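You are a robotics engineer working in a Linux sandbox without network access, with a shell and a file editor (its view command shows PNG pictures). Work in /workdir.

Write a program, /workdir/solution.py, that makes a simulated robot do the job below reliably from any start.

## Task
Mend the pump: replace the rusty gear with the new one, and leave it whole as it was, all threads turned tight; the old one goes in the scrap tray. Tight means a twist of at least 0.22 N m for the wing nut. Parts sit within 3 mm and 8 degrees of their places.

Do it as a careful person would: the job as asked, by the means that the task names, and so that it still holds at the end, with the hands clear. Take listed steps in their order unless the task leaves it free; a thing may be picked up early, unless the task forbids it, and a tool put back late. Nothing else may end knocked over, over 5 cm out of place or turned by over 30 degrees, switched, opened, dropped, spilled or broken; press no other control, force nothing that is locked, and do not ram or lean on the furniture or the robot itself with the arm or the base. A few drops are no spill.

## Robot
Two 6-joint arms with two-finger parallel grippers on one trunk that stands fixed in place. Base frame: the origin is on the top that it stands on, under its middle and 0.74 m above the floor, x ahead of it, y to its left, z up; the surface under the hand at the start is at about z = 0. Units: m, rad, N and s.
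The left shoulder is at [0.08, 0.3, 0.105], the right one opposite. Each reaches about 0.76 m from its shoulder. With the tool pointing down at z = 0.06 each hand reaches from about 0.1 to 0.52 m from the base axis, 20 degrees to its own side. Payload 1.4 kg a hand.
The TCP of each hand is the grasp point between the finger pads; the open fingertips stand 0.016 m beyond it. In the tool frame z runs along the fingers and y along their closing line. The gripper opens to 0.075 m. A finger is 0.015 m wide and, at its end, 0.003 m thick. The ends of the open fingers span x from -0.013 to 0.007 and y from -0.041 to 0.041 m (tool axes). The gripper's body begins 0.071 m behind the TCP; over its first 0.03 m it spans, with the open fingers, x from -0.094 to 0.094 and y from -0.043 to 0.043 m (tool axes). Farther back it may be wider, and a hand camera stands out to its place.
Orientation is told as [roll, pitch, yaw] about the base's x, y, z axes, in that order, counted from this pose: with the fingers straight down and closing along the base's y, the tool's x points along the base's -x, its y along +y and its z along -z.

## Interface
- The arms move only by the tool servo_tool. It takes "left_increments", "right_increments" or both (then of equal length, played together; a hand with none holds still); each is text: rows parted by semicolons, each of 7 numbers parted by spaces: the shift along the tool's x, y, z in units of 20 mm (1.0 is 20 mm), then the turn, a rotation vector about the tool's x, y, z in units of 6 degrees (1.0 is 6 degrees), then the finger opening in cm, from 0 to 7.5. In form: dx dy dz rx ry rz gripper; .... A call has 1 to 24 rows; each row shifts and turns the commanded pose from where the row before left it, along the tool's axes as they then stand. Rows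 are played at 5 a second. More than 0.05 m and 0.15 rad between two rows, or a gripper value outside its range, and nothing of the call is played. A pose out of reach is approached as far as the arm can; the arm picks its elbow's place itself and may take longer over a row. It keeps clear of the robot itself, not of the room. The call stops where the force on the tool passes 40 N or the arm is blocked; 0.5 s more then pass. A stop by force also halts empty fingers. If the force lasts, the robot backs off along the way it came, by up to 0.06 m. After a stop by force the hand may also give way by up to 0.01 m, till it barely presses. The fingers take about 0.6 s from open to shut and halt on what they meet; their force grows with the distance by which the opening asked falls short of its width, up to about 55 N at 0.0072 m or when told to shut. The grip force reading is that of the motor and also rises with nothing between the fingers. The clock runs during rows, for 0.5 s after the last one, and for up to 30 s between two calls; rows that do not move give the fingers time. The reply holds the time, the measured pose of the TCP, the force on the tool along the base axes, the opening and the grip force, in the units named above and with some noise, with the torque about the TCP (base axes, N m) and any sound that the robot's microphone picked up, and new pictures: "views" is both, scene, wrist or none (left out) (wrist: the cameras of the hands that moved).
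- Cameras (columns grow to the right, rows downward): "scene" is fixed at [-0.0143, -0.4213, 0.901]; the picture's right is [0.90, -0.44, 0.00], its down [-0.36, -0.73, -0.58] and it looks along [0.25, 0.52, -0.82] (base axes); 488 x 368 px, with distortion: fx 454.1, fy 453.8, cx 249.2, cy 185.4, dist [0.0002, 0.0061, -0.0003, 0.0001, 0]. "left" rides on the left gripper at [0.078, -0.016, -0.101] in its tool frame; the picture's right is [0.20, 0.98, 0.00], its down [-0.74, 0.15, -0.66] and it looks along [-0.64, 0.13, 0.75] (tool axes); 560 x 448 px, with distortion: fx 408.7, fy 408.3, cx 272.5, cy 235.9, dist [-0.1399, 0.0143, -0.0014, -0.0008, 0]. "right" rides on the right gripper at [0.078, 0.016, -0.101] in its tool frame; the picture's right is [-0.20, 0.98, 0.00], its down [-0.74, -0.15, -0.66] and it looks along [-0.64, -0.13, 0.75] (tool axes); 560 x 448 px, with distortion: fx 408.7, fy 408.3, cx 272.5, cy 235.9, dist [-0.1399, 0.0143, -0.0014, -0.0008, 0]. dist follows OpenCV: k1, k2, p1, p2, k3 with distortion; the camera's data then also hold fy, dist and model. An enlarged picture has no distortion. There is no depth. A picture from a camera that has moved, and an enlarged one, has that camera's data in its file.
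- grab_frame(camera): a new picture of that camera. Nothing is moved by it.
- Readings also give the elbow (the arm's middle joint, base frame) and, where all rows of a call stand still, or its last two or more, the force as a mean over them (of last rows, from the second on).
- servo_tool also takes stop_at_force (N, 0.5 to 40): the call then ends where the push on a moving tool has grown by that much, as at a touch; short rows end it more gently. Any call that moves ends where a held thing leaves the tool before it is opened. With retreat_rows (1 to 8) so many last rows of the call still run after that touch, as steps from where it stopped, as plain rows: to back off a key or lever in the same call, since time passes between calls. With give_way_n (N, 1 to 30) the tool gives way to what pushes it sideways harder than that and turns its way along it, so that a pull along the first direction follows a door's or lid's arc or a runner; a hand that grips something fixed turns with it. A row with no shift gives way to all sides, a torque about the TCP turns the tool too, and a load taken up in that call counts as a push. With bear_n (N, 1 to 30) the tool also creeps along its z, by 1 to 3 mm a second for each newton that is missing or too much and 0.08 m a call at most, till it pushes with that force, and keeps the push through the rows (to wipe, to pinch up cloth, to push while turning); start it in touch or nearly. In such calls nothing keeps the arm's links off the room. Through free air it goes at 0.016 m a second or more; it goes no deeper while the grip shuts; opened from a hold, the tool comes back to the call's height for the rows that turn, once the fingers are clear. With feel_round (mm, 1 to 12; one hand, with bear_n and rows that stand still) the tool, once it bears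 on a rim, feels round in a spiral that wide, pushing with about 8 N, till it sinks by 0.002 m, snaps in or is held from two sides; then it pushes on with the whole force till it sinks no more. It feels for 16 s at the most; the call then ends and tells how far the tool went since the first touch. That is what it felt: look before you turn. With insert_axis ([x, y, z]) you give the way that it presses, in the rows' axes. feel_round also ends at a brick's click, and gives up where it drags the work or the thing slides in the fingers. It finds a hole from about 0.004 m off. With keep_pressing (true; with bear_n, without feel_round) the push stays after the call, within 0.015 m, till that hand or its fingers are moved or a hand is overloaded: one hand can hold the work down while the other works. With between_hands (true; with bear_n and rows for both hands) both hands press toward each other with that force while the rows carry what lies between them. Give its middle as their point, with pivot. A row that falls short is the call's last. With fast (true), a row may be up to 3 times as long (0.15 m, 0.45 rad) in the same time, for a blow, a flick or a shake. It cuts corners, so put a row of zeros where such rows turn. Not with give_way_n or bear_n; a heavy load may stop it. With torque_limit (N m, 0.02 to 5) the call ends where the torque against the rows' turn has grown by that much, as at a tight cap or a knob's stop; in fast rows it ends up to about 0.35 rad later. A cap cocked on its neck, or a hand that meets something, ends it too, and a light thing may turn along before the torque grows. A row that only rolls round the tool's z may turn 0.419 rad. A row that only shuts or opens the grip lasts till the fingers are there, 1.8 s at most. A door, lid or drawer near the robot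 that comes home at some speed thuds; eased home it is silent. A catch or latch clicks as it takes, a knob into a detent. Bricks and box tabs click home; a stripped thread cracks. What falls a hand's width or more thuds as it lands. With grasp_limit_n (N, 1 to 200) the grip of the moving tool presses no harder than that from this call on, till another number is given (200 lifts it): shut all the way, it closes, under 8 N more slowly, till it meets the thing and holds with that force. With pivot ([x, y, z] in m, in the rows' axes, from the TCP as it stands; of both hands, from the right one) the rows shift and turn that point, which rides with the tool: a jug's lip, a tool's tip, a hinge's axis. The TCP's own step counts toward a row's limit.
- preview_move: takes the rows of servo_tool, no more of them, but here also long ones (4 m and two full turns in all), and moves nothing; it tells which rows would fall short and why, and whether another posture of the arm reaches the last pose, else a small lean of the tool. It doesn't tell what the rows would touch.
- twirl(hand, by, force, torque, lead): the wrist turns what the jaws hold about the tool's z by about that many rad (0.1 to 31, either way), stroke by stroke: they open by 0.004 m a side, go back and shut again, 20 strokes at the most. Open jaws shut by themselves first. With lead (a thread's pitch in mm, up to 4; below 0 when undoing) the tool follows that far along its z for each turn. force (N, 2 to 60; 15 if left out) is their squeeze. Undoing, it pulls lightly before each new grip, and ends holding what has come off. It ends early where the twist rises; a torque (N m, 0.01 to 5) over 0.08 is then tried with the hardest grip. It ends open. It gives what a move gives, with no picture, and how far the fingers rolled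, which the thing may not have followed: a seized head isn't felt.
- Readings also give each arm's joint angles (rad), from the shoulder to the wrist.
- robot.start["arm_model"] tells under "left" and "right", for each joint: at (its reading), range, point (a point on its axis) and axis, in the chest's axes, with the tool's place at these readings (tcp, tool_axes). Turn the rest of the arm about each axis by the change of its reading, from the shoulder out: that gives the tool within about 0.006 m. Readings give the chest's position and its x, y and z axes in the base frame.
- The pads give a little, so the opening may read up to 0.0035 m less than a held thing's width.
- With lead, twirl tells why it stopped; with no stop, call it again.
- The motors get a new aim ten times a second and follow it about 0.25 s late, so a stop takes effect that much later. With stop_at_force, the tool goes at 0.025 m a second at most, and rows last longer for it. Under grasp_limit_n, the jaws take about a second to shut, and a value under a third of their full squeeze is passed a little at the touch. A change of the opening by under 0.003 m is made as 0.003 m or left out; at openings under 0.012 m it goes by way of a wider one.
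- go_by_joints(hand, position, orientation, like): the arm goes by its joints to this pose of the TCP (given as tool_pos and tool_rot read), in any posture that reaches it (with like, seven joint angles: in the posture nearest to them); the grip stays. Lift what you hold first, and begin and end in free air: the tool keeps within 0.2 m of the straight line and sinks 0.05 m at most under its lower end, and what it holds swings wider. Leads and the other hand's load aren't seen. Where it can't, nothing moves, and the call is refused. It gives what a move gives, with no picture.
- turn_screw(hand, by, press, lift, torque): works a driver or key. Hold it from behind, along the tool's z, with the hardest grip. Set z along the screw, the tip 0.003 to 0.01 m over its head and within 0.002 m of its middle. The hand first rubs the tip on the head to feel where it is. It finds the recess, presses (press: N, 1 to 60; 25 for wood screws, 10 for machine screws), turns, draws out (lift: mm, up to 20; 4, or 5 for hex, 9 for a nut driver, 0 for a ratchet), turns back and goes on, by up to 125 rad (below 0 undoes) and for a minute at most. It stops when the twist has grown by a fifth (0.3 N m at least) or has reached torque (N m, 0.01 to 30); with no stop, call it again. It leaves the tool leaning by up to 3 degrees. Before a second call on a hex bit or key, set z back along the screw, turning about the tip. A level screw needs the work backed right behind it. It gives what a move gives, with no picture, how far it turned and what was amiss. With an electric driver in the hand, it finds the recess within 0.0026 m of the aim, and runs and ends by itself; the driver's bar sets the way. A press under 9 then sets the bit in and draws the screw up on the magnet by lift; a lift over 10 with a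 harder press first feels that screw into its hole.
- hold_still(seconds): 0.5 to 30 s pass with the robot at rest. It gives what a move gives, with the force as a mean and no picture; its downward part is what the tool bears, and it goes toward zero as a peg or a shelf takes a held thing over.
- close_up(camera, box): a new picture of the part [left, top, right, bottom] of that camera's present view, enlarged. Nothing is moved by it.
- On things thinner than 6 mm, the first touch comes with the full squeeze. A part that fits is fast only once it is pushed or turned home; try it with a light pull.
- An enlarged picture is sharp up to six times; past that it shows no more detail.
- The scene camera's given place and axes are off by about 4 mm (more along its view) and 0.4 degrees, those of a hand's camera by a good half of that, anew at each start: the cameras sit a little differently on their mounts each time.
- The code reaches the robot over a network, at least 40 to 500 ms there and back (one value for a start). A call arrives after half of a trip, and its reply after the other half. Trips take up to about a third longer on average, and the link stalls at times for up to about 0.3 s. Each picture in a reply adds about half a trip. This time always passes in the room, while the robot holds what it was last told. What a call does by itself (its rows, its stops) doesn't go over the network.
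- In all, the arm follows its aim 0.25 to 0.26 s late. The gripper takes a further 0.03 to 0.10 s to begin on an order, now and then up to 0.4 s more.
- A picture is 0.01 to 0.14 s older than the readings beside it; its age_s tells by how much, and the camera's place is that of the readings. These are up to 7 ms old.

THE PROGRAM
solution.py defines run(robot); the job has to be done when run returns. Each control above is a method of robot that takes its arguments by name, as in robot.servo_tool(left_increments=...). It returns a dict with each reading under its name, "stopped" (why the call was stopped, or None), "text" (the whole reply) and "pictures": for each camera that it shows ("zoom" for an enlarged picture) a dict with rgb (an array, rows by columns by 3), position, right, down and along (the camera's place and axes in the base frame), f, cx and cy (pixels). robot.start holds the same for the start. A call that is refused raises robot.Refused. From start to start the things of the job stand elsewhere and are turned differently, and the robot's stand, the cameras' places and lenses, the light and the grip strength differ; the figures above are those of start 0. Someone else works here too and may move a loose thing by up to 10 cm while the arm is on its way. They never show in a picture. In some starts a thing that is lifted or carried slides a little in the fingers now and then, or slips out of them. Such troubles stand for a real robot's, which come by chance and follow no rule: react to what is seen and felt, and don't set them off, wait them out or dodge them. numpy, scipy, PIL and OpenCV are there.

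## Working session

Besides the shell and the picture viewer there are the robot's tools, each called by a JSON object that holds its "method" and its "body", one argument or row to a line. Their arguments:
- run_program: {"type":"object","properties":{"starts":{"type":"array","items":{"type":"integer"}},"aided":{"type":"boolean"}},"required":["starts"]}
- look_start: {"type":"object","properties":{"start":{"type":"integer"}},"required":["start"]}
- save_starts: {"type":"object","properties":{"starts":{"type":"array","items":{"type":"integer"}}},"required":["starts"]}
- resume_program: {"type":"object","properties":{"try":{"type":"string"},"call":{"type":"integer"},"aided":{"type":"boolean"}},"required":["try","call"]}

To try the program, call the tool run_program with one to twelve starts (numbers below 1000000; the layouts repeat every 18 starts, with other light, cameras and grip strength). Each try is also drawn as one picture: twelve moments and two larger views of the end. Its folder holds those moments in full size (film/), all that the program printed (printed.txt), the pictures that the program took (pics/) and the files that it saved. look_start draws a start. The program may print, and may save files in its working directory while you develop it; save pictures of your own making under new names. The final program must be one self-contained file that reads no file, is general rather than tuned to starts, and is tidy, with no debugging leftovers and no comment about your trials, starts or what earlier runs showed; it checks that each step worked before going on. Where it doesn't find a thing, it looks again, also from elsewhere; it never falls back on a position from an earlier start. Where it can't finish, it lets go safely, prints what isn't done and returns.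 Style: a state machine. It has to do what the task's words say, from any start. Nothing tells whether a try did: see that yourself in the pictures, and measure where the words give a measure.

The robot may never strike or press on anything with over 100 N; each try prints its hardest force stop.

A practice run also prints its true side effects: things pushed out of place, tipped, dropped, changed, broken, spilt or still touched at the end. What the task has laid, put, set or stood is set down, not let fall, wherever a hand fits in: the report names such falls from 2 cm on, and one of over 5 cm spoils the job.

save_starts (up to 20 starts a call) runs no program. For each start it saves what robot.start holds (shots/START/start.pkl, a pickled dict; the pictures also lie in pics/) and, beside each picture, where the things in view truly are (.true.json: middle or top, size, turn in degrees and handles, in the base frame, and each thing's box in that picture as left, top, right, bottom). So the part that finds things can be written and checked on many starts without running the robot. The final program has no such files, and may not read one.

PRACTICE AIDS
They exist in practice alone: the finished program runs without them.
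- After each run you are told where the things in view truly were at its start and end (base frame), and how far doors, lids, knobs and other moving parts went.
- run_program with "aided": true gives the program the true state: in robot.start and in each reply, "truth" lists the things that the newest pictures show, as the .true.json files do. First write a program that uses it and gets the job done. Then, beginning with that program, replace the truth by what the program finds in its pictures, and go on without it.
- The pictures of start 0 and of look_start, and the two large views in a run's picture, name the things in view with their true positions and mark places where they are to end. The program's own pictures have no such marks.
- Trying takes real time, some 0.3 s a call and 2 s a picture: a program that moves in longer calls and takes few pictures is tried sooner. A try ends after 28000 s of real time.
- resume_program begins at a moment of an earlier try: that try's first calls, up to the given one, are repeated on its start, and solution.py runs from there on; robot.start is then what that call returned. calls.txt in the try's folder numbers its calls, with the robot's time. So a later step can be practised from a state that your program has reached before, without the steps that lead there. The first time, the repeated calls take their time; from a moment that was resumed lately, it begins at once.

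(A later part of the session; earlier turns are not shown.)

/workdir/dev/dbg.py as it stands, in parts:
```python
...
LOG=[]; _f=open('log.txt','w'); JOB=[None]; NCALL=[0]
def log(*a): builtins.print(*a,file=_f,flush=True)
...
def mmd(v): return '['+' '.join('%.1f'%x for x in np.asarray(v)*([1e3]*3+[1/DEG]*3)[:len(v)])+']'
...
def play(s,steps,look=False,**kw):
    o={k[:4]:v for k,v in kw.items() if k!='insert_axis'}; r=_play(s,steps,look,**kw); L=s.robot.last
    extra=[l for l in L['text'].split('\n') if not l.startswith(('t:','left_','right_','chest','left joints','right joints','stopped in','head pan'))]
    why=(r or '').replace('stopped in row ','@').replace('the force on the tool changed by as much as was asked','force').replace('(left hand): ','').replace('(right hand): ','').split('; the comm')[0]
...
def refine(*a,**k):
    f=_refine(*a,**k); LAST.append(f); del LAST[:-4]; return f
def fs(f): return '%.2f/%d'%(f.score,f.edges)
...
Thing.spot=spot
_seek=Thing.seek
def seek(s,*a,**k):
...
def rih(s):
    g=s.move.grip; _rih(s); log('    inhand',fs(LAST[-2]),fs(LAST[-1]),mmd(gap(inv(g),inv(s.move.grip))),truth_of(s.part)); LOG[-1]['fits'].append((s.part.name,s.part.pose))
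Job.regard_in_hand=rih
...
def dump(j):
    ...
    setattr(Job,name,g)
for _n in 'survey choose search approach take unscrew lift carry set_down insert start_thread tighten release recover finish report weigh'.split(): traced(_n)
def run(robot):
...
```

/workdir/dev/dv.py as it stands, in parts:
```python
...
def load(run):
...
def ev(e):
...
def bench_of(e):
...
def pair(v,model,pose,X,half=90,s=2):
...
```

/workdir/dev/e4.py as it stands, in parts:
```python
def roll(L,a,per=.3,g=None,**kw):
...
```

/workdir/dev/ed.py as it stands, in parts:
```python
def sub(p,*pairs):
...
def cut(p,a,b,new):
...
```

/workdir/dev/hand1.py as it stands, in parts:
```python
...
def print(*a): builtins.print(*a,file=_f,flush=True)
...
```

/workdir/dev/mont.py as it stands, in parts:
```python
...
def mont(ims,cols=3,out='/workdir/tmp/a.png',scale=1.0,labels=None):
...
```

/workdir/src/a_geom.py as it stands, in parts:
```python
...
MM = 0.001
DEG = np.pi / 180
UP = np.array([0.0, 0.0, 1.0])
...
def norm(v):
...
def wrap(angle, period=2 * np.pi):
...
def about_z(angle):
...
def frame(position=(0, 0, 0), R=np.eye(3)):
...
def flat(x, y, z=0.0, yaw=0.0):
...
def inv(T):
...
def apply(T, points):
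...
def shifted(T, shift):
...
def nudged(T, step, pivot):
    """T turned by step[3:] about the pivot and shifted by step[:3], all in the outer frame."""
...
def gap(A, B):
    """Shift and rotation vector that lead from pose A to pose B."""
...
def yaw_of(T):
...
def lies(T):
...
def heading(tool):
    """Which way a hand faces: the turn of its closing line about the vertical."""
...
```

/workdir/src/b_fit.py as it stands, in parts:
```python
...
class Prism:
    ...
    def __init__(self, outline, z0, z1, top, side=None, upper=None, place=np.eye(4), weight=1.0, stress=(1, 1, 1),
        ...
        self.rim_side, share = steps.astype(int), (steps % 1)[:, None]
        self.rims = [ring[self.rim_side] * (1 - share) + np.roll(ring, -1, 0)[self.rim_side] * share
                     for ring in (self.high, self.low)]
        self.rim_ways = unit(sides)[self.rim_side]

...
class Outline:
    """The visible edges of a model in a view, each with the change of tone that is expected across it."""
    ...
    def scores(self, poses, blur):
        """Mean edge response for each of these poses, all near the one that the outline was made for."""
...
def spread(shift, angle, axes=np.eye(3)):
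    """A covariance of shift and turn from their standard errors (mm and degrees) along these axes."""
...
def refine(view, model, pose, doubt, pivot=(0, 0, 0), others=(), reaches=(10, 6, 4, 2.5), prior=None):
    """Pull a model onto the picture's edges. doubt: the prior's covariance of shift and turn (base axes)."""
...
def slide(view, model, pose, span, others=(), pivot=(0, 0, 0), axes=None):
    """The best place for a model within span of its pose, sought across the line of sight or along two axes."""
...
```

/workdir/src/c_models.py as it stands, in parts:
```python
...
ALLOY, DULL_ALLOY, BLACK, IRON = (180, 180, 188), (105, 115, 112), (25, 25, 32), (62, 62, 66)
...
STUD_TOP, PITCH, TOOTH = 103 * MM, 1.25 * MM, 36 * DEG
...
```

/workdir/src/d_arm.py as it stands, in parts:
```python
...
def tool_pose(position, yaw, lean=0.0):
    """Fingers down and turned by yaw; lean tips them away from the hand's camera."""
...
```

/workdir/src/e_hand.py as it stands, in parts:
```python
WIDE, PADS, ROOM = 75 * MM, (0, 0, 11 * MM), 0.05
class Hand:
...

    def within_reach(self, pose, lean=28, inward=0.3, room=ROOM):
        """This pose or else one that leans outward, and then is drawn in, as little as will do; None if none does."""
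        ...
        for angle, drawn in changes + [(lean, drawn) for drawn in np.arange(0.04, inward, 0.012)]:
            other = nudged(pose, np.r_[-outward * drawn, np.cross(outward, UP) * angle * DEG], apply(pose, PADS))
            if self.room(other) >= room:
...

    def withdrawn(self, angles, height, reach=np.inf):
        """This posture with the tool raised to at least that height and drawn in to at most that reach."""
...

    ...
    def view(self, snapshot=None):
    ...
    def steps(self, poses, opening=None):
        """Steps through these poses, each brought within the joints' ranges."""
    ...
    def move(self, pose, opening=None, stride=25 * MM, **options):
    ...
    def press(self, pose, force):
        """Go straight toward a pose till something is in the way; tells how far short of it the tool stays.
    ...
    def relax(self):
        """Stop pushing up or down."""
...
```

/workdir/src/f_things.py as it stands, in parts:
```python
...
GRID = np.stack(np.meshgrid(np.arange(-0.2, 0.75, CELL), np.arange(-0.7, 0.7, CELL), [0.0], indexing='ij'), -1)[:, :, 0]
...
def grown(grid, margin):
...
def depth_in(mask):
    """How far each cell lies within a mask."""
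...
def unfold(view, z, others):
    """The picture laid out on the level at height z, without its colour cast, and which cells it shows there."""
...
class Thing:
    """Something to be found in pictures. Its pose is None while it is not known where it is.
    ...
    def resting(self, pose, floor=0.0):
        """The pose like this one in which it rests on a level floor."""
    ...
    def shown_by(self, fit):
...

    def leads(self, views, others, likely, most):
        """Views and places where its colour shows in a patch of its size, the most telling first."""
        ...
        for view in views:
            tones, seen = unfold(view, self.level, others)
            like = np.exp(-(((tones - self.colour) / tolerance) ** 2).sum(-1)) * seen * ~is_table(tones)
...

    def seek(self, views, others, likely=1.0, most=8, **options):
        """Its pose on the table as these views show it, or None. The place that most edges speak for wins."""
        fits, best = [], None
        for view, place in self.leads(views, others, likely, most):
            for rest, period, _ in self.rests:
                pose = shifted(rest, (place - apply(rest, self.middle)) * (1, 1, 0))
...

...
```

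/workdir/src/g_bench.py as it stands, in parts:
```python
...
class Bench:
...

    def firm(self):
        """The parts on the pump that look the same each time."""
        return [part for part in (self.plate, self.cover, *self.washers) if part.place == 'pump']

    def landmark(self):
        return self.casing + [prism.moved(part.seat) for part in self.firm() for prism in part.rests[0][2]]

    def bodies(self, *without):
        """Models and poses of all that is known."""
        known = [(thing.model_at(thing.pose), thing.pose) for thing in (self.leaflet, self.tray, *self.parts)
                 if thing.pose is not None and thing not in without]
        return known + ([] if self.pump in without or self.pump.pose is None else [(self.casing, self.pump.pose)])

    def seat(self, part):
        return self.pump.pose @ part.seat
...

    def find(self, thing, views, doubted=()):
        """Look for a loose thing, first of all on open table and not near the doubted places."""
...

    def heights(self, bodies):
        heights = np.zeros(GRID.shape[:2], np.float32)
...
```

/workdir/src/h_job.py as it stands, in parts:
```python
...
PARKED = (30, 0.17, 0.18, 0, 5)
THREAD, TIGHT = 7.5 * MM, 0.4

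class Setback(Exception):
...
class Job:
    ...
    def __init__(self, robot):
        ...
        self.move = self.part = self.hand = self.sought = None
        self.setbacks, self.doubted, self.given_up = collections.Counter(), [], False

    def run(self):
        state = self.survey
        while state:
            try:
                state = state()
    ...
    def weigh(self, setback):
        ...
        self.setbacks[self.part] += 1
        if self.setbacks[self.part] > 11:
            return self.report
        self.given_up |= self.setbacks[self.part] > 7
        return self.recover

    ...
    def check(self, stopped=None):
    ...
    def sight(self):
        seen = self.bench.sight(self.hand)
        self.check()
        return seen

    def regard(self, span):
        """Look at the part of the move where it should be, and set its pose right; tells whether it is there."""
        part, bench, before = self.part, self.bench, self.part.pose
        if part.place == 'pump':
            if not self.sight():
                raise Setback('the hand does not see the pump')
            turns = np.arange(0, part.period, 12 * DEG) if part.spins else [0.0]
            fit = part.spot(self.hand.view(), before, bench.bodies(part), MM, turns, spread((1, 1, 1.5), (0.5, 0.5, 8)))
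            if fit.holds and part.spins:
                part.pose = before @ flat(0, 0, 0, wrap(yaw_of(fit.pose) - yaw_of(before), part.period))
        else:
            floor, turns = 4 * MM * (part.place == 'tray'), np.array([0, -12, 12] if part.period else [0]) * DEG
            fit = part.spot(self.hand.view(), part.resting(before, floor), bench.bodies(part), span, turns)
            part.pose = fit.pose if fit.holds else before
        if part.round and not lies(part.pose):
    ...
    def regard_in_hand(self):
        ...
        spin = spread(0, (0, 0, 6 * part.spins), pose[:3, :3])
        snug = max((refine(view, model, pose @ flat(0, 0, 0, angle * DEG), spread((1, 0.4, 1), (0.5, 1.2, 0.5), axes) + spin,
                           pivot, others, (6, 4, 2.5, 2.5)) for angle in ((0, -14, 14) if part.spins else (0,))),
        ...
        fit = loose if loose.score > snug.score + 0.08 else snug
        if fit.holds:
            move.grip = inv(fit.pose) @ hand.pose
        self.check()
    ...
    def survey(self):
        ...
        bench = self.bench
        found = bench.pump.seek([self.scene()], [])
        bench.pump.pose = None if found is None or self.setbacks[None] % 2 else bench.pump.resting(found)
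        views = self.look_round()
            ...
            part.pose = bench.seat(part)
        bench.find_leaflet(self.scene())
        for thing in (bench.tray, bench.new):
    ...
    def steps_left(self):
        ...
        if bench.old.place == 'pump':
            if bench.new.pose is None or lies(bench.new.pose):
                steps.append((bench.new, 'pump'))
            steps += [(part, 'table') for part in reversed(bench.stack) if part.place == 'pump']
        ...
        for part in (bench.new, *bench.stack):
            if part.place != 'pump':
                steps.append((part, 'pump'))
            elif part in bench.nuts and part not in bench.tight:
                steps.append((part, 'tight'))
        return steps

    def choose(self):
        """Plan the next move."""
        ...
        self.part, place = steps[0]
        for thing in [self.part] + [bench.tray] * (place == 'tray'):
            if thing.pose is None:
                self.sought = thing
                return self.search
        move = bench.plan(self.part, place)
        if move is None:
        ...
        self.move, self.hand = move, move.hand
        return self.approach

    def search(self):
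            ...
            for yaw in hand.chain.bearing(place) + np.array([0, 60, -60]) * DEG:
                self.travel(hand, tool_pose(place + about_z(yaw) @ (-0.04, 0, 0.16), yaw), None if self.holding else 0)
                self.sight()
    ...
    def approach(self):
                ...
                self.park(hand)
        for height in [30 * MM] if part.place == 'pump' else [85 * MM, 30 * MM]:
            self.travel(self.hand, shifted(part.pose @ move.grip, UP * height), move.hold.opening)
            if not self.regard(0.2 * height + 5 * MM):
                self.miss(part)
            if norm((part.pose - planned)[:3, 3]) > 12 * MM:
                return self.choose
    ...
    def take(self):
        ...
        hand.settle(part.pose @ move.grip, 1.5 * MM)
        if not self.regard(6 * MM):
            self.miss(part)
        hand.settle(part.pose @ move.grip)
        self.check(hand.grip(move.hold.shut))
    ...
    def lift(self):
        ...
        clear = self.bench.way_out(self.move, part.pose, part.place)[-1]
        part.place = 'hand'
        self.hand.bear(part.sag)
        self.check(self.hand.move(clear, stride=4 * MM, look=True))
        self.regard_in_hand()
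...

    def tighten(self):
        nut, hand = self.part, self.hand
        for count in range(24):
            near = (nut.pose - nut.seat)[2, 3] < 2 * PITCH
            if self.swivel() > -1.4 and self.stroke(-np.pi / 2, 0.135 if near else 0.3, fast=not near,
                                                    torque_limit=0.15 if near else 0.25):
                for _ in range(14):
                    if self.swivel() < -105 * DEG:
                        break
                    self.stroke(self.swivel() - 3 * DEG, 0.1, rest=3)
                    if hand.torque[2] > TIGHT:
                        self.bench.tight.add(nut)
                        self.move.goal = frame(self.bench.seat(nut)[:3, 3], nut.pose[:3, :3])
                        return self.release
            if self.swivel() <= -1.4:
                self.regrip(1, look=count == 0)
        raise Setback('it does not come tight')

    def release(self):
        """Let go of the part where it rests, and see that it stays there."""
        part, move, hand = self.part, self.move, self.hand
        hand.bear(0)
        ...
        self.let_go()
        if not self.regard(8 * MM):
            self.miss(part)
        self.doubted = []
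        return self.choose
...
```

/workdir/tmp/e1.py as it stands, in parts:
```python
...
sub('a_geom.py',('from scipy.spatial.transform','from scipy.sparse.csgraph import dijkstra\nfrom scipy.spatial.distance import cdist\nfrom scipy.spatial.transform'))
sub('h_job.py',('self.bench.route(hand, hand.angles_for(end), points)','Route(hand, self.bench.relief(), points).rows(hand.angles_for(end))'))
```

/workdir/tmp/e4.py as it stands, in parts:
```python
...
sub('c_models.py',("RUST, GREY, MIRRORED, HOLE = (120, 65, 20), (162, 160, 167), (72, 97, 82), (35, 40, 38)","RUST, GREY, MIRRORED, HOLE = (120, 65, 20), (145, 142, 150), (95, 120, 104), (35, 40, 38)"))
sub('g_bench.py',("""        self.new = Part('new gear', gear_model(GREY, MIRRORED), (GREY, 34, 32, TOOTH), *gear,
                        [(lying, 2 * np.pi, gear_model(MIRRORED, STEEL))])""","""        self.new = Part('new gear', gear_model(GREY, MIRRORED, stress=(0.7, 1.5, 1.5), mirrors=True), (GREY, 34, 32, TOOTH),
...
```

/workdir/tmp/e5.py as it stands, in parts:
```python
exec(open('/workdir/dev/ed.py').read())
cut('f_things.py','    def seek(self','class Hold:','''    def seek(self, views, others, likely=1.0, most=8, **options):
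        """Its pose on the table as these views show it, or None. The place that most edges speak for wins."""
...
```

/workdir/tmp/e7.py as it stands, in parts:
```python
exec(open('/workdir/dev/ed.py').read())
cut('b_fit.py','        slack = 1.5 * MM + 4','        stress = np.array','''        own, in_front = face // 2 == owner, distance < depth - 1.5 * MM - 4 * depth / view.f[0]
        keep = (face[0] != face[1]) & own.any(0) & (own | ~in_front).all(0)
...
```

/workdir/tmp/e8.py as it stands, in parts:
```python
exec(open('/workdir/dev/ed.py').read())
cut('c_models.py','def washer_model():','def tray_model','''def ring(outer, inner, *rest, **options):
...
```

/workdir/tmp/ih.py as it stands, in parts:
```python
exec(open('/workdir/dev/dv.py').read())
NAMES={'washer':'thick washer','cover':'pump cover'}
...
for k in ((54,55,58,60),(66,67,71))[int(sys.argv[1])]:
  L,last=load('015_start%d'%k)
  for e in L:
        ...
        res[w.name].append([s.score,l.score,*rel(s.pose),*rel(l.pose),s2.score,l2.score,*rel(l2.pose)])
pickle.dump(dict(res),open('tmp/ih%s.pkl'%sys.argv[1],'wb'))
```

```bash
cd /workdir && cat > tmp/e9.py <<'EOF'
exec(open('/workdir/dev/ed.py').read())
sub('b_fit.py',("""        self.rims = [ring[self.rim_side] * (1 - share) + np.roll(ring, -1, 0)[self.rim_side] * share
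                     for ring in (self.high, self.low)]""","""        self.rims = [end[self.rim_side] * (1 - share) + np.roll(end, -1, 0)[self.rim_side] * share
                     for end in (self.high, self.low)]"""))
sub('e_hand.py',("def within_reach(self, pose, lean=28, inward=0.3, room=ROOM):","def within_reach(self, pose, lean=28, inward=0.3, room=ROOM, pivot=PADS):"),
("apply(pose, PADS))","apply(pose, pivot))"),
("    def withdrawn(self",'''    def facing(self, point, yaw, distance):
        """A pose from which the camera has a point well in view, that far beyond the fingers."""
        ahead = np.array([-0.25, 0, 1]) * distance
        pose = tool_pose(point, yaw) @ frame(-ahead)
        eased = self.within_reach(pose, pivot=ahead)
        return pose if eased is None else eased

    def withdrawn(self'''))
sub('f_things.py',("""    def seek(self, views, others, likely=1.0, most=8, **options):""","""    def seek(self, views, others, hiding=(), likely=1.0, **options):"""),
("self.leads(views, others, likely, most):\n            for rest","self.leads(views, hiding, likely, 8):\n            for rest"),
("def leads(self, views, others, likely, most):","def leads(self, views, hiding, likely, most):"),
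("unfold(view, self.level, others)","unfold(view, self.level, hiding)"))
cut('g_bench.py','    def firm(self):','    def landmark','''    def firm(self):
        """The parts on the pump that look the same each time."""
        return [part for part in (self.plate, self.cover, *self.washers) if part.place == 'pump' and not self.proud(part)]

    def proud(self, part):
        """Whether a part on the pump stands higher than its seat."""
        return part.pose is not None and (part.pose - part.seat)[2, 3] > 3 * MM

    def in_tray(self, points):
        if self.tray.pose is None:
            return np.zeros(np.shape(points)[:-1], bool)
        return (np.abs(apply(inv(self.tray.pose), points)[..., :2]) < (0.07, 0.05)).all(-1)

''')
cut('g_bench.py','    def find(self','    def heights','''    def spot_on_pump(self, part, view):
        """Fit a part over its seat, at whatever height and turn it has there."""
        model, others, tries = part.rests[0][2], self.bodies(part), []
        for angle in np.arange(0, part.period, 12 * DEG) if part.spins else [0.0]:
            pose = self.seat(part) @ flat(0, 0, 0, angle)
            poses = [shifted(pose, UP * z) for z in np.arange(0, part.entry - pose[2, 3], MM)]
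            tries += zip(Outline(view, model, pose, others, 260).scores(poses, 2), poses)
        start = max(tries, key=lambda found: found[0])[1]
        return refine(view, model, start, spread((1, 1, 1.5), (0.5, 0.5, 8)), part.middle, others, (8, 5, 3, 2.5))

    def find(self, thing, views, doubted=()):
        """Look for a thing: on its seat if it was last near that, else on open table and not at the doubted places."""
        likely = 0.15 + 0.85 * (thing is self.tray or depth_in(grown(self.free, 15 * MM) > 0) > 15 * MM)
        if thing.last_pose is not None:
            likely = likely + (np.linalg.norm(GRID - thing.last_pose[:3, 3] * (1, 1, 0), axis=-1) < 0.13)
            if thing is not self.tray and norm((thing.last_pose - self.seat(thing))[:2, 3]) < 50 * MM:
                fit = max((self.spot_on_pump(thing, view) for view in views), key=lambda fit: fit.evidence)
                if thing.shown_by(fit):
                    thing.pose, thing.place = flat(*self.seat(thing)[:2, 3], fit.pose[2, 3], yaw_of(fit.pose)), 'pump'
                    return True
        for place in doubted:
            likely = likely * (np.linalg.norm(GRID - place * (1, 1, 0), axis=-1) > 30 * MM)
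        thing.pose = thing.seek(views, self.bodies(thing), self.bodies(thing, thing is self.old and self.tray), likely)
        if thing.pose is None:
            return False
        if thing is self.old and self.in_tray(apply(thing.pose, thing.middle)):
            thing.place = 'tray'
        if thing.last_pose is not None and thing.period == np.pi and (thing.pose[:3, 0] @ thing.last_pose[:3, 0]) < 0:
            thing.pose = thing.pose @ flat(0, 0, 0, np.pi)
        return True

    def shows_scrap(self, view):
        """Whether there is a patch of rust in the tray."""
        return bool(self.old.leads([view], (), self.in_tray(GRID), 1))

    def find_leaflet(self, views):
        """The leaflet is tall and easily brushed. Look for it behind the pump, where it faces the robot."""
        front = self.pump.pose @ flat(0, 0, 0, np.pi * (self.pump.pose[:3, 1] @ self.pump.pose[:3, 3] < 0))
        fits = [self.leaflet.spot(view, front @ flat(aside, 0.25), self.bodies(self.leaflet), 0.07, np.arange(-20, 21, 4) * DEG,
                                  spread((15, 15, 3), (1, 1, 5))) for view in views for aside in (-0.1, 0, 0.1)]
        fit = max(fits, key=lambda fit: fit.evidence)
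        self.leaflet.pose = fit.pose if fit.score > 0.36 and fit.edges > 150 else None

''')
sub('h_job.py',
("THREAD, TIGHT = 7.5 * MM, 0.4","THREAD, TIGHT = 7.5 * MM, 0.34"),
("""        state = self.survey
        while state:
            try:""","""        state, budget = self.survey, 400
        while state:
            budget -= 1
            self.given_up |= budget < 0
            try:"""),
("""        if self.setbacks[self.part] > 11:
            return self.report
        self.given_up |= self.setbacks[self.part] > 7
""","""        self.given_up |= self.setbacks[self.part] > 8
        if self.given_up:
            self.last_tries -= 1
            if self.last_tries < 0:
                return self.abandon if self.last_tries == -1 else self.report
"""),
("self.setbacks, self.doubted, self.given_up = collections.Counter(), [], False","self.setbacks, self.doubted = collections.Counter(), []\n        self.given_up, self.last_tries = False, 4"),
("""        found = bench.pump.seek([self.scene()], [])
""","""        scene = self.scene()
        found = bench.pump.seek([scene], [])
"""),
("bench.find_leaflet(self.scene())","bench.find_leaflet([scene, self.scene()])"),
("""            if part.place != 'pump':
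                steps.append((part, 'pump'))
            elif part in bench.nuts and part not in bench.tight:
                steps.append((part, 'tight'))
""","""            if part.place != 'pump':
                steps.append((part, 'pump'))
            elif part in bench.nuts and part not in bench.tight:
                steps.append((part, 'tight'))
            elif bench.proud(part):
                steps.append((part, 'table'))
"""),
("""            if bench.new.pose is None or lies(bench.new.pose):
""","""            if bench.new.pose is not None and lies(bench.new.pose):
"""),
("""        for thing in [self.part] + [bench.tray] * (place == 'tray'):
            if thing.pose is None:
                self.sought = thing
                return self.search
""","""        for thing in bench.parts + [bench.tray] * (bench.old.place != 'tray'):
            if thing.pose is None:
                self.part, self.sought = self.part if thing is bench.tray else thing, thing
                return self.search
"""),
("""self.travel(hand, tool_pose(place + about_z(yaw) @ (-0.04, 0, 0.16), yaw), None if self.holding else 0)""",
 """self.travel(hand, hand.facing(place, yaw, 0.16), None if self.holding else 0)"""),
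("""        for height in [30 * MM] if part.place == 'pump' else [85 * MM, 30 * MM]:
            self.travel(self.hand, shifted(part.pose @ move.grip, UP * height), move.hold.opening)
            if not self.regard(0.2 * height + 5 * MM):
                self.miss(part)
""","""        for span in [11 * MM] if part.place == 'pump' else [22 * MM, 11 * MM]:
            pose = shifted(part.pose @ move.grip, UP * 30 * MM)
            if span > 20 * MM:
                pose = self.hand.facing(apply(part.pose @ move.grip, move.hold.touch), heading(pose), 0.095)
            self.travel(self.hand, pose, move.hold.opening)
            if not self.regard(span) and (part.place != 'pump' or self.setbacks[part]):
                self.miss(part)
"""),
("""        if not self.regard(6 * MM):
            self.miss(part)
        hand.settle""","""        if not self.regard(6 * MM) and part.place != 'pump' and self.setbacks[part] % 2 == 0:
            raise Setback('it is not seen between the fingers')
        hand.settle"""),
("""        part.place = 'hand'
        self.hand.bear""","""        part.place = 'hand'
        self.bench.tight.discard(part)
        self.hand.bear"""),
("""        if not self.regard(8 * MM):
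            self.miss(part)
""","""        if not self.regard(8 * MM) and not (part.place == 'tray' and self.bench.shows_scrap(hand.view())):
            self.miss(part)
"""),
("""            self.check()
            return self.carry
        self.let_go()
        return self.choose
""","""            self.check()
            if self.setbacks[part] % 3 == 2:
                self.move.place = 'table'
            return self.carry
        self.let_go()
        return self.choose

    def abandon(self):
        \"\"\"Nothing else works: lower what is held on to whatever lies under it, and let go.\"\"\"
        if self.holding:
            self.hand.press(shifted(self.hand.goal, -UP * (self.part.pose[2, 3] + 5 * MM)), 4)
            self.hand.relax()
            self.part.place = 'table'
        if self.move is not None:
            self.let_go()
        return self.report
"""),
)
cut('h_job.py',"            turns = np.arange(0, part.period, 12 * DEG) if part.spins","        else:\n            floor","""            fit = bench.spot_on_pump(part, self.hand.view())
            if fit.holds:
                rise, angle = (fit.pose - before)[2, 3], wrap(yaw_of(fit.pose) - yaw_of(before), part.period or 1)
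                part.pose = before @ flat(0, 0, rise * (abs(rise) > 2.5 * MM), angle * part.spins)
""")
cut('h_job.py',"        snug = max(","        if fit.holds:\n            move.grip","""        snug = max((refine(view, model, pose @ flat(0, 0, 0, angle * DEG), spread((1, 0.4, 1), (0.5, 0.8, 0.5), axes) + spin,
                           pivot, others, (6, 4, 2.5, 2.5)) for angle in ((0, -14, 14) if part.spins else (0,))),
                   key=lambda fit: fit.score)
        tipped = [nudged(snug.pose, np.r_[0, 0, 0, axes[:, 1] * angle * DEG], apply(snug.pose, pivot)) for angle in range(-16, 17, 4)]
        starts = sorted((slide(view, model, start, 10 * MM, others, pivot, axes.T[[0, 2]]) for start in tipped), key=lambda found: -found[1])
        loose = max((refine(view, model, start, spread((4, 0.4, 4), (0.5, 8, 0.5), axes) + spin, pivot, others, prior=snug.pose)
                     for start, _ in starts[:2]), key=lambda fit: fit.score)
        fit = loose if loose.score > snug.score + 0.07 else snug
""")
cut('h_job.py',"    def tighten(self):","    def release",'''    def tighten(self):
        """Run the nut down, then turn on in small steps till the twist exceeds that of the idle strokes by enough."""
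        nut, hand, idle = self.part, self.hand, [0.07]
        for count in range(24):
            near = (nut.pose - nut.seat)[2, 3] < 2 * PITCH
            if self.swivel() <= -1.4:
                self.regrip(1, look=count == 0)
            elif self.stroke(-np.pi / 2, 0.135 if near else 0.3, fast=not near, torque_limit=0.15 if near else 0.25):
                twists = [0.0]
                while self.swivel() > -105 * DEG and len(twists) < 18:
                    self.stroke(self.swivel() - 3 * DEG, 0.1, rest=3)
                    twists.append(hand.torque[2])
                    if np.mean(twists[-2:]) > min(np.median(idle), 0.15) + TIGHT:
                        self.bench.tight.add(nut)
                        self.move.goal = frame(self.bench.seat(nut)[:3, 3], nut.pose[:3, :3])
                        return self.release
            else:
                idle.append(hand.torque[2])
        raise Setback('it does not come tight')

''')
sub('h_job.py',("for count in range(24):\n            near","for count in range(44):\n            near"),("self.regrip(1, look=count == 0)","self.regrip(1, look=count < 2)"))
sub('/workdir/dev/dbg.py',("'survey choose search approach take unscrew lift carry set_down insert start_thread tighten release recover finish report weigh'","'survey choose search approach take unscrew lift carry set_down insert start_thread tighten release recover abandon finish report weigh'"),
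("log('    inhand',fs(LAST[-2]),fs(LAST[-1])","log('    inhand',fs(max(LAST[-5 if s.part.spins else -3:-2],key=lambda f:f.score)),fs(max(LAST[-2:],key=lambda f:f.score))"),("del LAST[:-4]","del LAST[:-6]"),
("_seek=Thing.seek","""_sop=Bench.spot_on_pump
def sop(s,part,view):
    f=_sop(s,part,view); log('    onpump',part.name,fs(f),mmd(gap(s.seat(part),f.pose))); LOG[-1]['fits'].append((part.name,f.pose)); return f
Bench.spot_on_pump=sop
_seek=Thing.seek"""),("'stopped in','head pan'","'stopped in','head pan'"))
EOF
python3 tmp/e9.py && cat > tmp/op.py <<'EOF'
exec(open('/workdir/dev/dv.py').read())
res=collections.defaultdict(list)
for k in ((54,55,58,60),(66,67,71))[int(sys.argv[1])]:
  L,last=load('015_start%d'%k)
  for e in L:
    if e['part'] is None or e['state']=='search': continue
    v=ev(e); B=bench_of(e); w=B.parts[e['part']]
    if w.pose is None: continue
    if w.place=='pump':
        f=B.spot_on_pump(w,v); res[w.name+' on'].append([f.score,f.edges,(f.pose-w.pose)[2,3]/MM,norm((f.pose-w.pose)[:2,3])/MM])
        if not f.holds or abs((f.pose-w.pose)[2,3])>.002: print(k,e['call'],e['state'],w.name,res[w.name+' on'][-1])
        if e['state']=='approach' and 1<=e['part']<=7:
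            for q in ([B.new] if w is B.plate and B.old.place!='pump' else [B.stack[B.stack.index(w)+(2 if w in B.washers else 1)]] if w in B.stack[:4] else []):
                if q.place!='pump':
                    f=B.spot_on_pump(q,v); res[q.name+' absent'].append([f.score,f.edges,0,0])
        if e['state']=='approach' and w is B.old:
            f=B.spot_on_pump(B.plate,v); res['plate absent'].append([f.score,f.edges,0,0])
            w.place='table'; w.pose=None; f=B.spot_on_pump(B.new,v); res['new for old'].append([f.score,f.edges,0,0])
    elif w.place=='table':
        f=w.spot(v,w.resting(w.pose),B.bodies(w),8*MM,np.array([0,-12,12] if w.period else [0])*DEG); res[w.name+' table '+('take' if e['state']=='take' else 'far')].append([f.score,f.edges,f.pose[2,3]/MM,norm((f.pose-w.pose)[:2,3])/MM])
    elif w.place=='tray':
        f=w.spot(v,w.resting(w.pose,.004),B.bodies(w),8*MM,np.array([0,-12,12])*DEG); p=w.pose; print(k,'tray',f.score,B.shows_scrap(v))
    elif e['state']=='carry' and w is B.old: print(k,'tray while held',B.shows_scrap(v))
pickle.dump(dict(res),open('tmp/ih%s.pkl'%sys.argv[1],'wb'))
EOF
(python3 tmp/op.py 0 & python3 tmp/op.py 1; wait); python3 - <<'EOF'
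import pickle,numpy as np
np.set_printoptions(precision=2,suppress=True,linewidth=200)
A=[pickle.load(open('/workdir/tmp/ih%d.pkl'%i,'rb')) for i in (0,1)]
for n in sorted({*A[0],*A[1]}):
    r=np.array(A[0].get(n,[])+A[1].get(n,[])); print(n,len(r),*np.percentile(r,[0,50,100],axis=0).T)
EOF
```

```text
54 203 take rusty gear [0.18987218279522614, 85, np.float64(-0.13395607501053702), 0.264972093738492]
54 tray while held True
54 tray while held True
54 tray 0.49252117725190336 True
55 182 approach rusty gear [0.1550729000305532, 78, np.float64(-0.08392436830433753), 0.2560075935197926]
55 185 take rusty gear [0.2476862222920508, 81, np.float64(-0.3577512382420059), 0.193110006461614]
58 188 approach rusty gear [0.010003672658994189, 42, np.float64(-0.26487746446747507), 0.18047774178364423]
58 tray while held False
58 tray 0.5475395923677987 False
58 227 release new gear [0.22282622647869105, 40, np.float64(-0.9297663087137128), 0.8401765910469029]
58 377 approach wing nut [0.564936410335536, 154, np.float64(-2.3659218799542), 0.5141265355270119]
58 450 release wing nut [0.6174631731018205, 159, np.float64(-2.5217589336636035), 0.3404087516528818]
60 198 take rusty gear [0.2209440318683828, 77, np.float64(-0.21689067160541795), 0.1587455736625176]
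66 tray while held False
66 tray 0.5236799238486078 False
67 201 take rusty gear [0.20970142731689106, 84, np.float64(-0.13191689752818994), 0.13979173666200406]
67 tray while held True
67 tray 0.46057456841556943 True
71 tray while held True
71 tray 0.5053266560498902 True
71 347 release wing nut [0.40237879687375894, 160, np.float64(-5.998872097123894), 0.4709723645889388]
71 348 approach wing nut [0.5940805250558692, 147, np.float64(-2.0211413947153476), 0.7433485969751797]
cover absent 7 [0.06 0.11 0.19] [212. 255. 310.] [0. 0. 0.] [0. 0. 0.]
cover on 17 [0.41 0.61 0.69] [238. 248. 268.] [-0.35 -0.2   0.13] [0.07 0.51 0.72]
cover table far 13 [0.66 0.71 0.75] [264. 290. 316.] [-2.12  0.07  1.58] [0.09 0.57 2.27]
cover table take 3 [0.6  0.64 0.68] [298. 304. 319.] [-2.36 -0.33  0.25] [0.85 1.2  1.99]
new for old 7 [-0.02  0.14  0.25] [ 18. 214. 222.] [0. 0. 0.] [0. 0. 0.]
new gear on 3 [0.22 0.56 0.6 ] [ 40. 203. 205.] [-0.93  0.12  0.84] [0.37 0.48 0.84]
new gear table far 12 [0.31 0.39 0.43] [155.  232.5 257. ] [-0.38  0.37  0.61] [0.37 1.08 3.36]
new gear table take 5 [0.34 0.35 0.43] [162. 181. 186.] [-0.8   0.36  0.65] [0.2  0.73 2.98]
plate absent 7 [0.01 0.16 0.19] [180. 194. 418.] [0. 0. 0.] [0. 0. 0.]
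rusty gear on 14 [0.01 0.46 0.54] [ 42.  136.5 229. ] [-0.36 -0.12  0.77] [0.07 0.16 0.34]
washer absent 7 [-0.01  0.    0.01] [ 36.  56. 103.] [0. 0. 0.] [0. 0. 0.]
washer on 34 [0.58 0.72 0.78] [109. 121. 133.] [-0.75  0.35  1.4 ] [0.03 0.17 0.77]
washer table far 28 [0.06 0.53 0.62] [125. 144. 166.] [-1.87  0.05  1.45] [0.19 0.98 8.78]
washer table take 6 [0.28 0.5  0.54] [116. 133. 138.] [-1.74  0.19  1.61] [0.79 1.24 3.65]
wear plate on 17 [0.46 0.53 0.57] [268. 285. 300.] [-0.17 -0.02  0.27] [0.09 0.37 0.84]
wear plate table far 13 [0.59 0.61 0.64] [324. 356. 375.] [-1.09  0.14  4.42] [0.31 0.79 2.25]
wear plate table take 3 [0.57 0.58 0.6 ] [356. 366. 373.] [-1.51 -1.44  2.8 ] [0.69 1.12 1.37]
wing nut absent 14 [0.   0.03 0.05] [119. 133. 163.] [0. 0. 0.] [0. 0. 0.]
wing nut on 72 [0.4  0.66 0.71] [126. 156. 171.] [-6.   -0.19  0.54] [0.01 0.28 0.92]
wing nut table far 26 [0.49 0.69 0.72] [122. 143. 194.] [-1.16  0.16  1.15] [0.11 1.07 7.96]
wing nut table take 6 [0.59 0.63 0.68] [107. 131. 142.] [-0.82  0.52  1.13] [0.34 1.   3.07]
```

```bash
cd /workdir && grep -h "^RELEASE wing nut pump\|^TIGHTEN\|^START_T" runs/015_start{58,66,71}/log.txt | cut -c1-80; cat > tmp/v3.py <<'EOF'
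exec(open('/workdir/dev/dv.py').read())
ims=[]; ws=[]
for k in (54,58,60,66,67,71):
  L,last=load('015_start%d'%k)
  for e in L:
    if e['part'] is None: continue
    B=bench_of(e); w=B.parts[e['part']]
    if w.place=='tray' and w.pose is not None:
        v=ev(e); t,seen=unfold(v,.03,()); m=B.in_tray(GRID)&seen; g=np.linalg.norm(GRID-w.pose[:3,3]*(1,1,0),axis=-1)
        print(k,'gear',np.percentile(t[m&(g<.012)],[10,50,90],axis=0).T.round(2).tolist(),'rest',np.percentile(t[m&(g>.04)],[50,90,99],axis=0).T.round(2).tolist())
        ims.append(cv2.resize(v.rgb[:,:,::-1],(300,240)))
    if w in B.washers and w.place=='table' and w.pose is not None and e['state']!='search':
        v=ev(e); f=w.spot(v,w.resting(w.pose),B.bodies(w),8*MM); ws.append((f.score,k,e['state'],pair(v,w.rests[0][2],f.pose,apply(w.pose,w.middle),60,2)))
ws.sort(key=lambda x:x[0]); print([x[:3] for x in ws[:6]])
mont([cv2.resize(i,(300,240)) for x in ws[:6] for i in x[3]]+ims,6)
EOF
python3 tmp/v3.py
```

```text
START_THREAD wing nut pump TRUE-est[-0.5 1.2 -0.3] dy2 tilt0/0
RELEASE wing nut pump TRUE-est[0.2 -0.3 -0.4] dy3 tilt0/0
TIGHTEN wing nut tight TRUE-est[0.0 0.0 1.0] dy1 tilt0/0
START_THREAD wing nut pump TRUE-est[-0.9 -0.2 1.6] dy1 tilt0/0
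RELEASE wing nut pump TRUE-est[-0.0 0.6 -0.0] dy3 tilt0/0
TIGHTEN wing nut tight TRUE-est[0.0 0.0 1.0] dy1 tilt0/0
START_THREAD wing nut pump TRUE-est[-0.5 0.3 0.2] dy-3 tilt5/0
START_THREAD wing nut pump TRUE-est[-0.1 -0.7 -0.2] dy-2 tilt4/0
RELEASE wing nut pump TRUE-est[2.6 2.0 2.6] dy2 tilt0/1
TIGHTEN wing nut tight TRUE-est[0.0 0.0 1.0] dy1 tilt0/0
START_THREAD wing nut pump TRUE-est[-0.4 -0.0 -0.0] dy-1 tilt1/0
RELEASE wing nut pump TRUE-est[1.2 -0.3 1.7] dy-1 tilt0/0
TIGHTEN wing nut tight TRUE-est[0.0 -0.0 1.0] dy1 tilt0/0
START_THREAD wing nut pump TRUE-est[0.2 1.1 -0.4] dy0 tilt1/0
RELEASE wing nut pump TRUE-est[0.7 -0.3 1.5] dy2 tilt0/0
TIGHTEN wing nut tight TRUE-est[0.0 0.0 1.0] dy1 tilt0/0
START_THREAD wing nut pump TRUE-est[0.6 -1.0 1.1] dy-1 tilt0/0
RELEASE wing nut pump TRUE-est[0.2 1.1 2.2] dy-3 tilt0/1
TIGHTEN wing nut tight TRUE-est[0.0 -0.0 1.0] dy1 tilt0/0
54 gear [[3.89, 4.26, 4.52], [0.41, 0.44, 0.46], [0.58, 0.68, 0.84]] rest [[4.54, 5.1, 5.15], [0.18, 0.22, 0.24], [1.17, 1.41, 1.52]]
58 gear [[3.71, 4.02, 4.42], [0.37, 0.4, 0.43], [0.4, 0.65, 0.73]] rest [[4.46, 4.9, 4.98], [0.17, 0.2, 0.41], [1.08, 1.27, 1.33]]
66 gear [[3.85, 4.09, 4.26], [0.38, 0.4, 0.43], [0.52, 0.72, 0.79]] rest [[4.47, 4.86, 4.98], [0.15, 0.2, 0.23], [0.98, 1.14, 1.23]]
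67 gear [[3.95, 4.19, 4.4], [0.4, 0.43, 0.44], [0.69, 0.76, 0.88]] rest [[4.6, 5.01, 5.08], [0.16, 0.18, 0.2], [1.09, 1.5, 1.58]]
71 gear [[3.88, 4.21, 4.5], [0.42, 0.44, 0.47], [0.62, 0.69, 0.9]] rest [[4.57, 5.14, 5.16], [0.17, 0.21, 0.22], [1.09, 1.5, 1.56]]
[(0.05929013258513691, 66, 'approach'), (0.24108938497442484, 66, 'release'), (0.2837369764731651, 58, 'take'), (0.3296171316738273, 66, 'approach'), (0.3629131416993931, 58, 'take'), (0.4235492604385017, 66, 'approach')]
```

View /workdir/tmp/a.png

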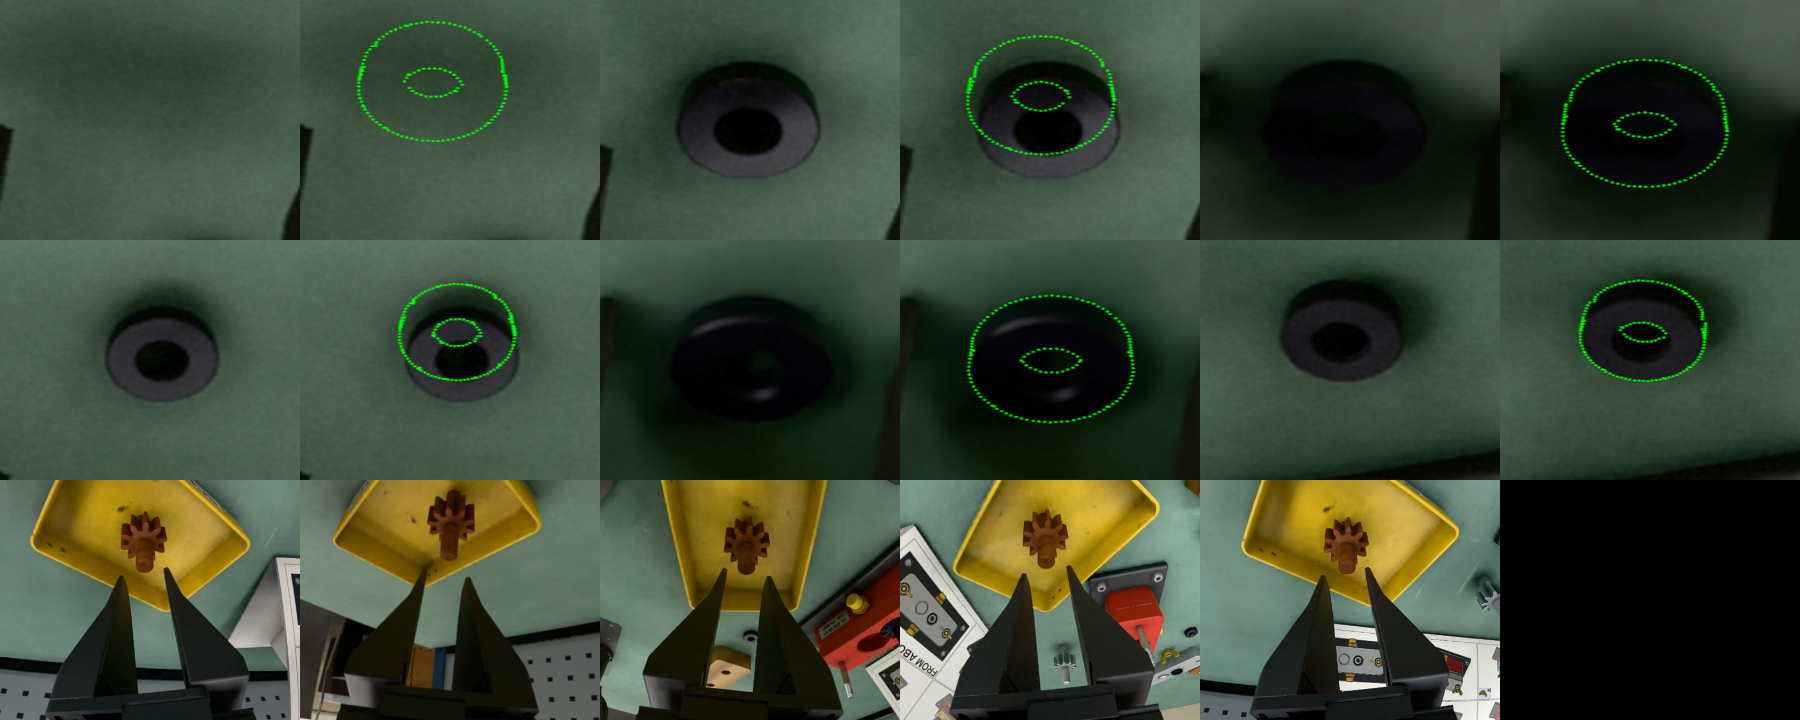

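```bash
cd /workdir && cat > tmp/wv.py <<'EOF'
exec(open('/workdir/dev/dv.py').read())
items=[]
for k in (54,55,58,60,66,67,71):
  L,last=load('015_start%d'%k)
  for e in L:
    if e['part'] in(4,5) and e['fits'] and e['state']!='search':
        B=bench_of(e); w=B.parts[e['part']]
        if w.pose is None: continue
        t=[t for t in e['truth'] if t['name']=='thick washer']; p=e['fits'][-1][1]; t=min(t,key=lambda t:norm(t['centre']-p[:3,3]))
        if t['tilt']>1 or norm((t['centre']-p[:3,3])[:2])>.03: continue
        items.append((ev(e),B,w,frame(p[:3,3]),w.place+('T' if e['state']=='take' and w.place=='table' else '')))
items=[x for i,x in enumerate(items) if x[4][0]=='t' or i%3==0]
def test(name,model):
    res=collections.defaultdict(list)
    for v,B,w,p,st in items:
        w.rests=[(np.eye(4),0,model)]; f=w.spot(v,shifted(p,(.002,.002,0)),B.bodies(w),8*MM); res[st].append((f.score,norm((f.pose-p)[:2,3])/MM))
    print(name,' | '.join('%s %.2f/%.2f e%.1f/%.1f'%(k,np.min(r,0)[0],np.median(r,0)[0],np.median(r,0)[1],np.max(r,0)[1]) for k,r in sorted(res.items())),flush=True)
for st in (((1,1,1),(.6,2,1.5)),((.4,3,2),(.25,3,2)))[int(sys.argv[1])]:
    for c in ((BLACK,),((40,38,50),),((45,42,58),(25,25,30))):
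        test('%s %s'%(st,c),ring(11.05,4.7,1,7,*c,spacing=.8*MM,stress=st))
EOF
(python3 tmp/wv.py 0 > tmp/o1.txt 2>&1 & python3 tmp/wv.py 1 > tmp/o2.txt 2>&1; wait); cat tmp/o1.txt tmp/o2.txt
```

```text
(1, 1, 1) ((25, 25, 32),) hand 0.70/0.77 e0.3/0.9 | pump 0.59/0.72 e0.5/1.4 | table 0.23/0.54 e0.5/6.0 | tableT 0.28/0.51 e0.3/1.4
(1, 1, 1) ((40, 38, 50),) hand 0.68/0.76 e0.3/0.9 | pump 0.59/0.72 e0.5/1.4 | table 0.21/0.55 e0.4/5.7 | tableT 0.30/0.51 e0.3/1.4
(1, 1, 1) ((45, 42, 58), (25, 25, 30)) hand 0.49/0.51 e0.3/1.0 | pump 0.39/0.58 e0.6/1.4 | table 0.38/0.49 e0.4/1.2 | tableT 0.26/0.42 e0.5/1.8
(0.6, 2, 1.5) ((25, 25, 32),) hand 0.50/0.60 e0.3/1.1 | pump 0.47/0.61 e0.5/1.5 | table 0.29/0.47 e0.4/1.2 | tableT 0.35/0.45 e0.2/1.5
(0.6, 2, 1.5) ((40, 38, 50),) hand 0.43/0.56 e0.3/1.0 | pump 0.47/0.60 e0.6/1.5 | table 0.29/0.46 e0.5/1.1 | tableT 0.40/0.47 e0.3/1.4
(0.6, 2, 1.5) ((45, 42, 58), (25, 25, 30)) hand 0.41/0.46 e0.4/1.2 | pump 0.40/0.54 e0.6/1.5 | table 0.35/0.46 e0.6/1.2 | tableT 0.39/0.42 e0.2/1.6
(0.4, 3, 2) ((25, 25, 32),) hand 0.21/0.45 e0.7/3.9 | pump 0.39/0.51 e0.6/1.5 | table 0.30/0.41 e0.7/2.9 | tableT 0.43/0.50 e0.9/2.1
(0.4, 3, 2) ((40, 38, 50),) hand 0.25/0.40 e1.5/4.2 | pump 0.38/0.50 e0.7/1.5 | table 0.31/0.41 e0.7/3.1 | tableT 0.44/0.52 e1.0/2.2
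(0.4, 3, 2) ((45, 42, 58), (25, 25, 30)) hand 0.21/0.40 e0.4/2.0 | pump 0.34/0.46 e0.7/1.5 | table 0.35/0.44 e0.7/1.4 | tableT 0.43/0.47 e0.9/2.2
(0.25, 3, 2) ((25, 25, 32),) hand 0.27/0.39 e2.3/4.3 | pump 0.31/0.44 e0.7/1.2 | table 0.28/0.39 e0.8/3.7 | tableT 0.40/0.51 e0.9/2.3
(0.25, 3, 2) ((40, 38, 50),) hand 0.29/0.36 e2.1/4.3 | pump 0.32/0.42 e0.7/1.2 | table 0.27/0.39 e0.8/3.7 | tableT 0.40/0.53 e1.0/2.3
(0.25, 3, 2) ((45, 42, 58), (25, 25, 30)) hand 0.19/0.35 e0.4/4.2 | pump 0.28/0.40 e0.7/1.2 | table 0.31/0.39 e0.8/1.2 | tableT 0.41/0.49 e1.0/2.4
```

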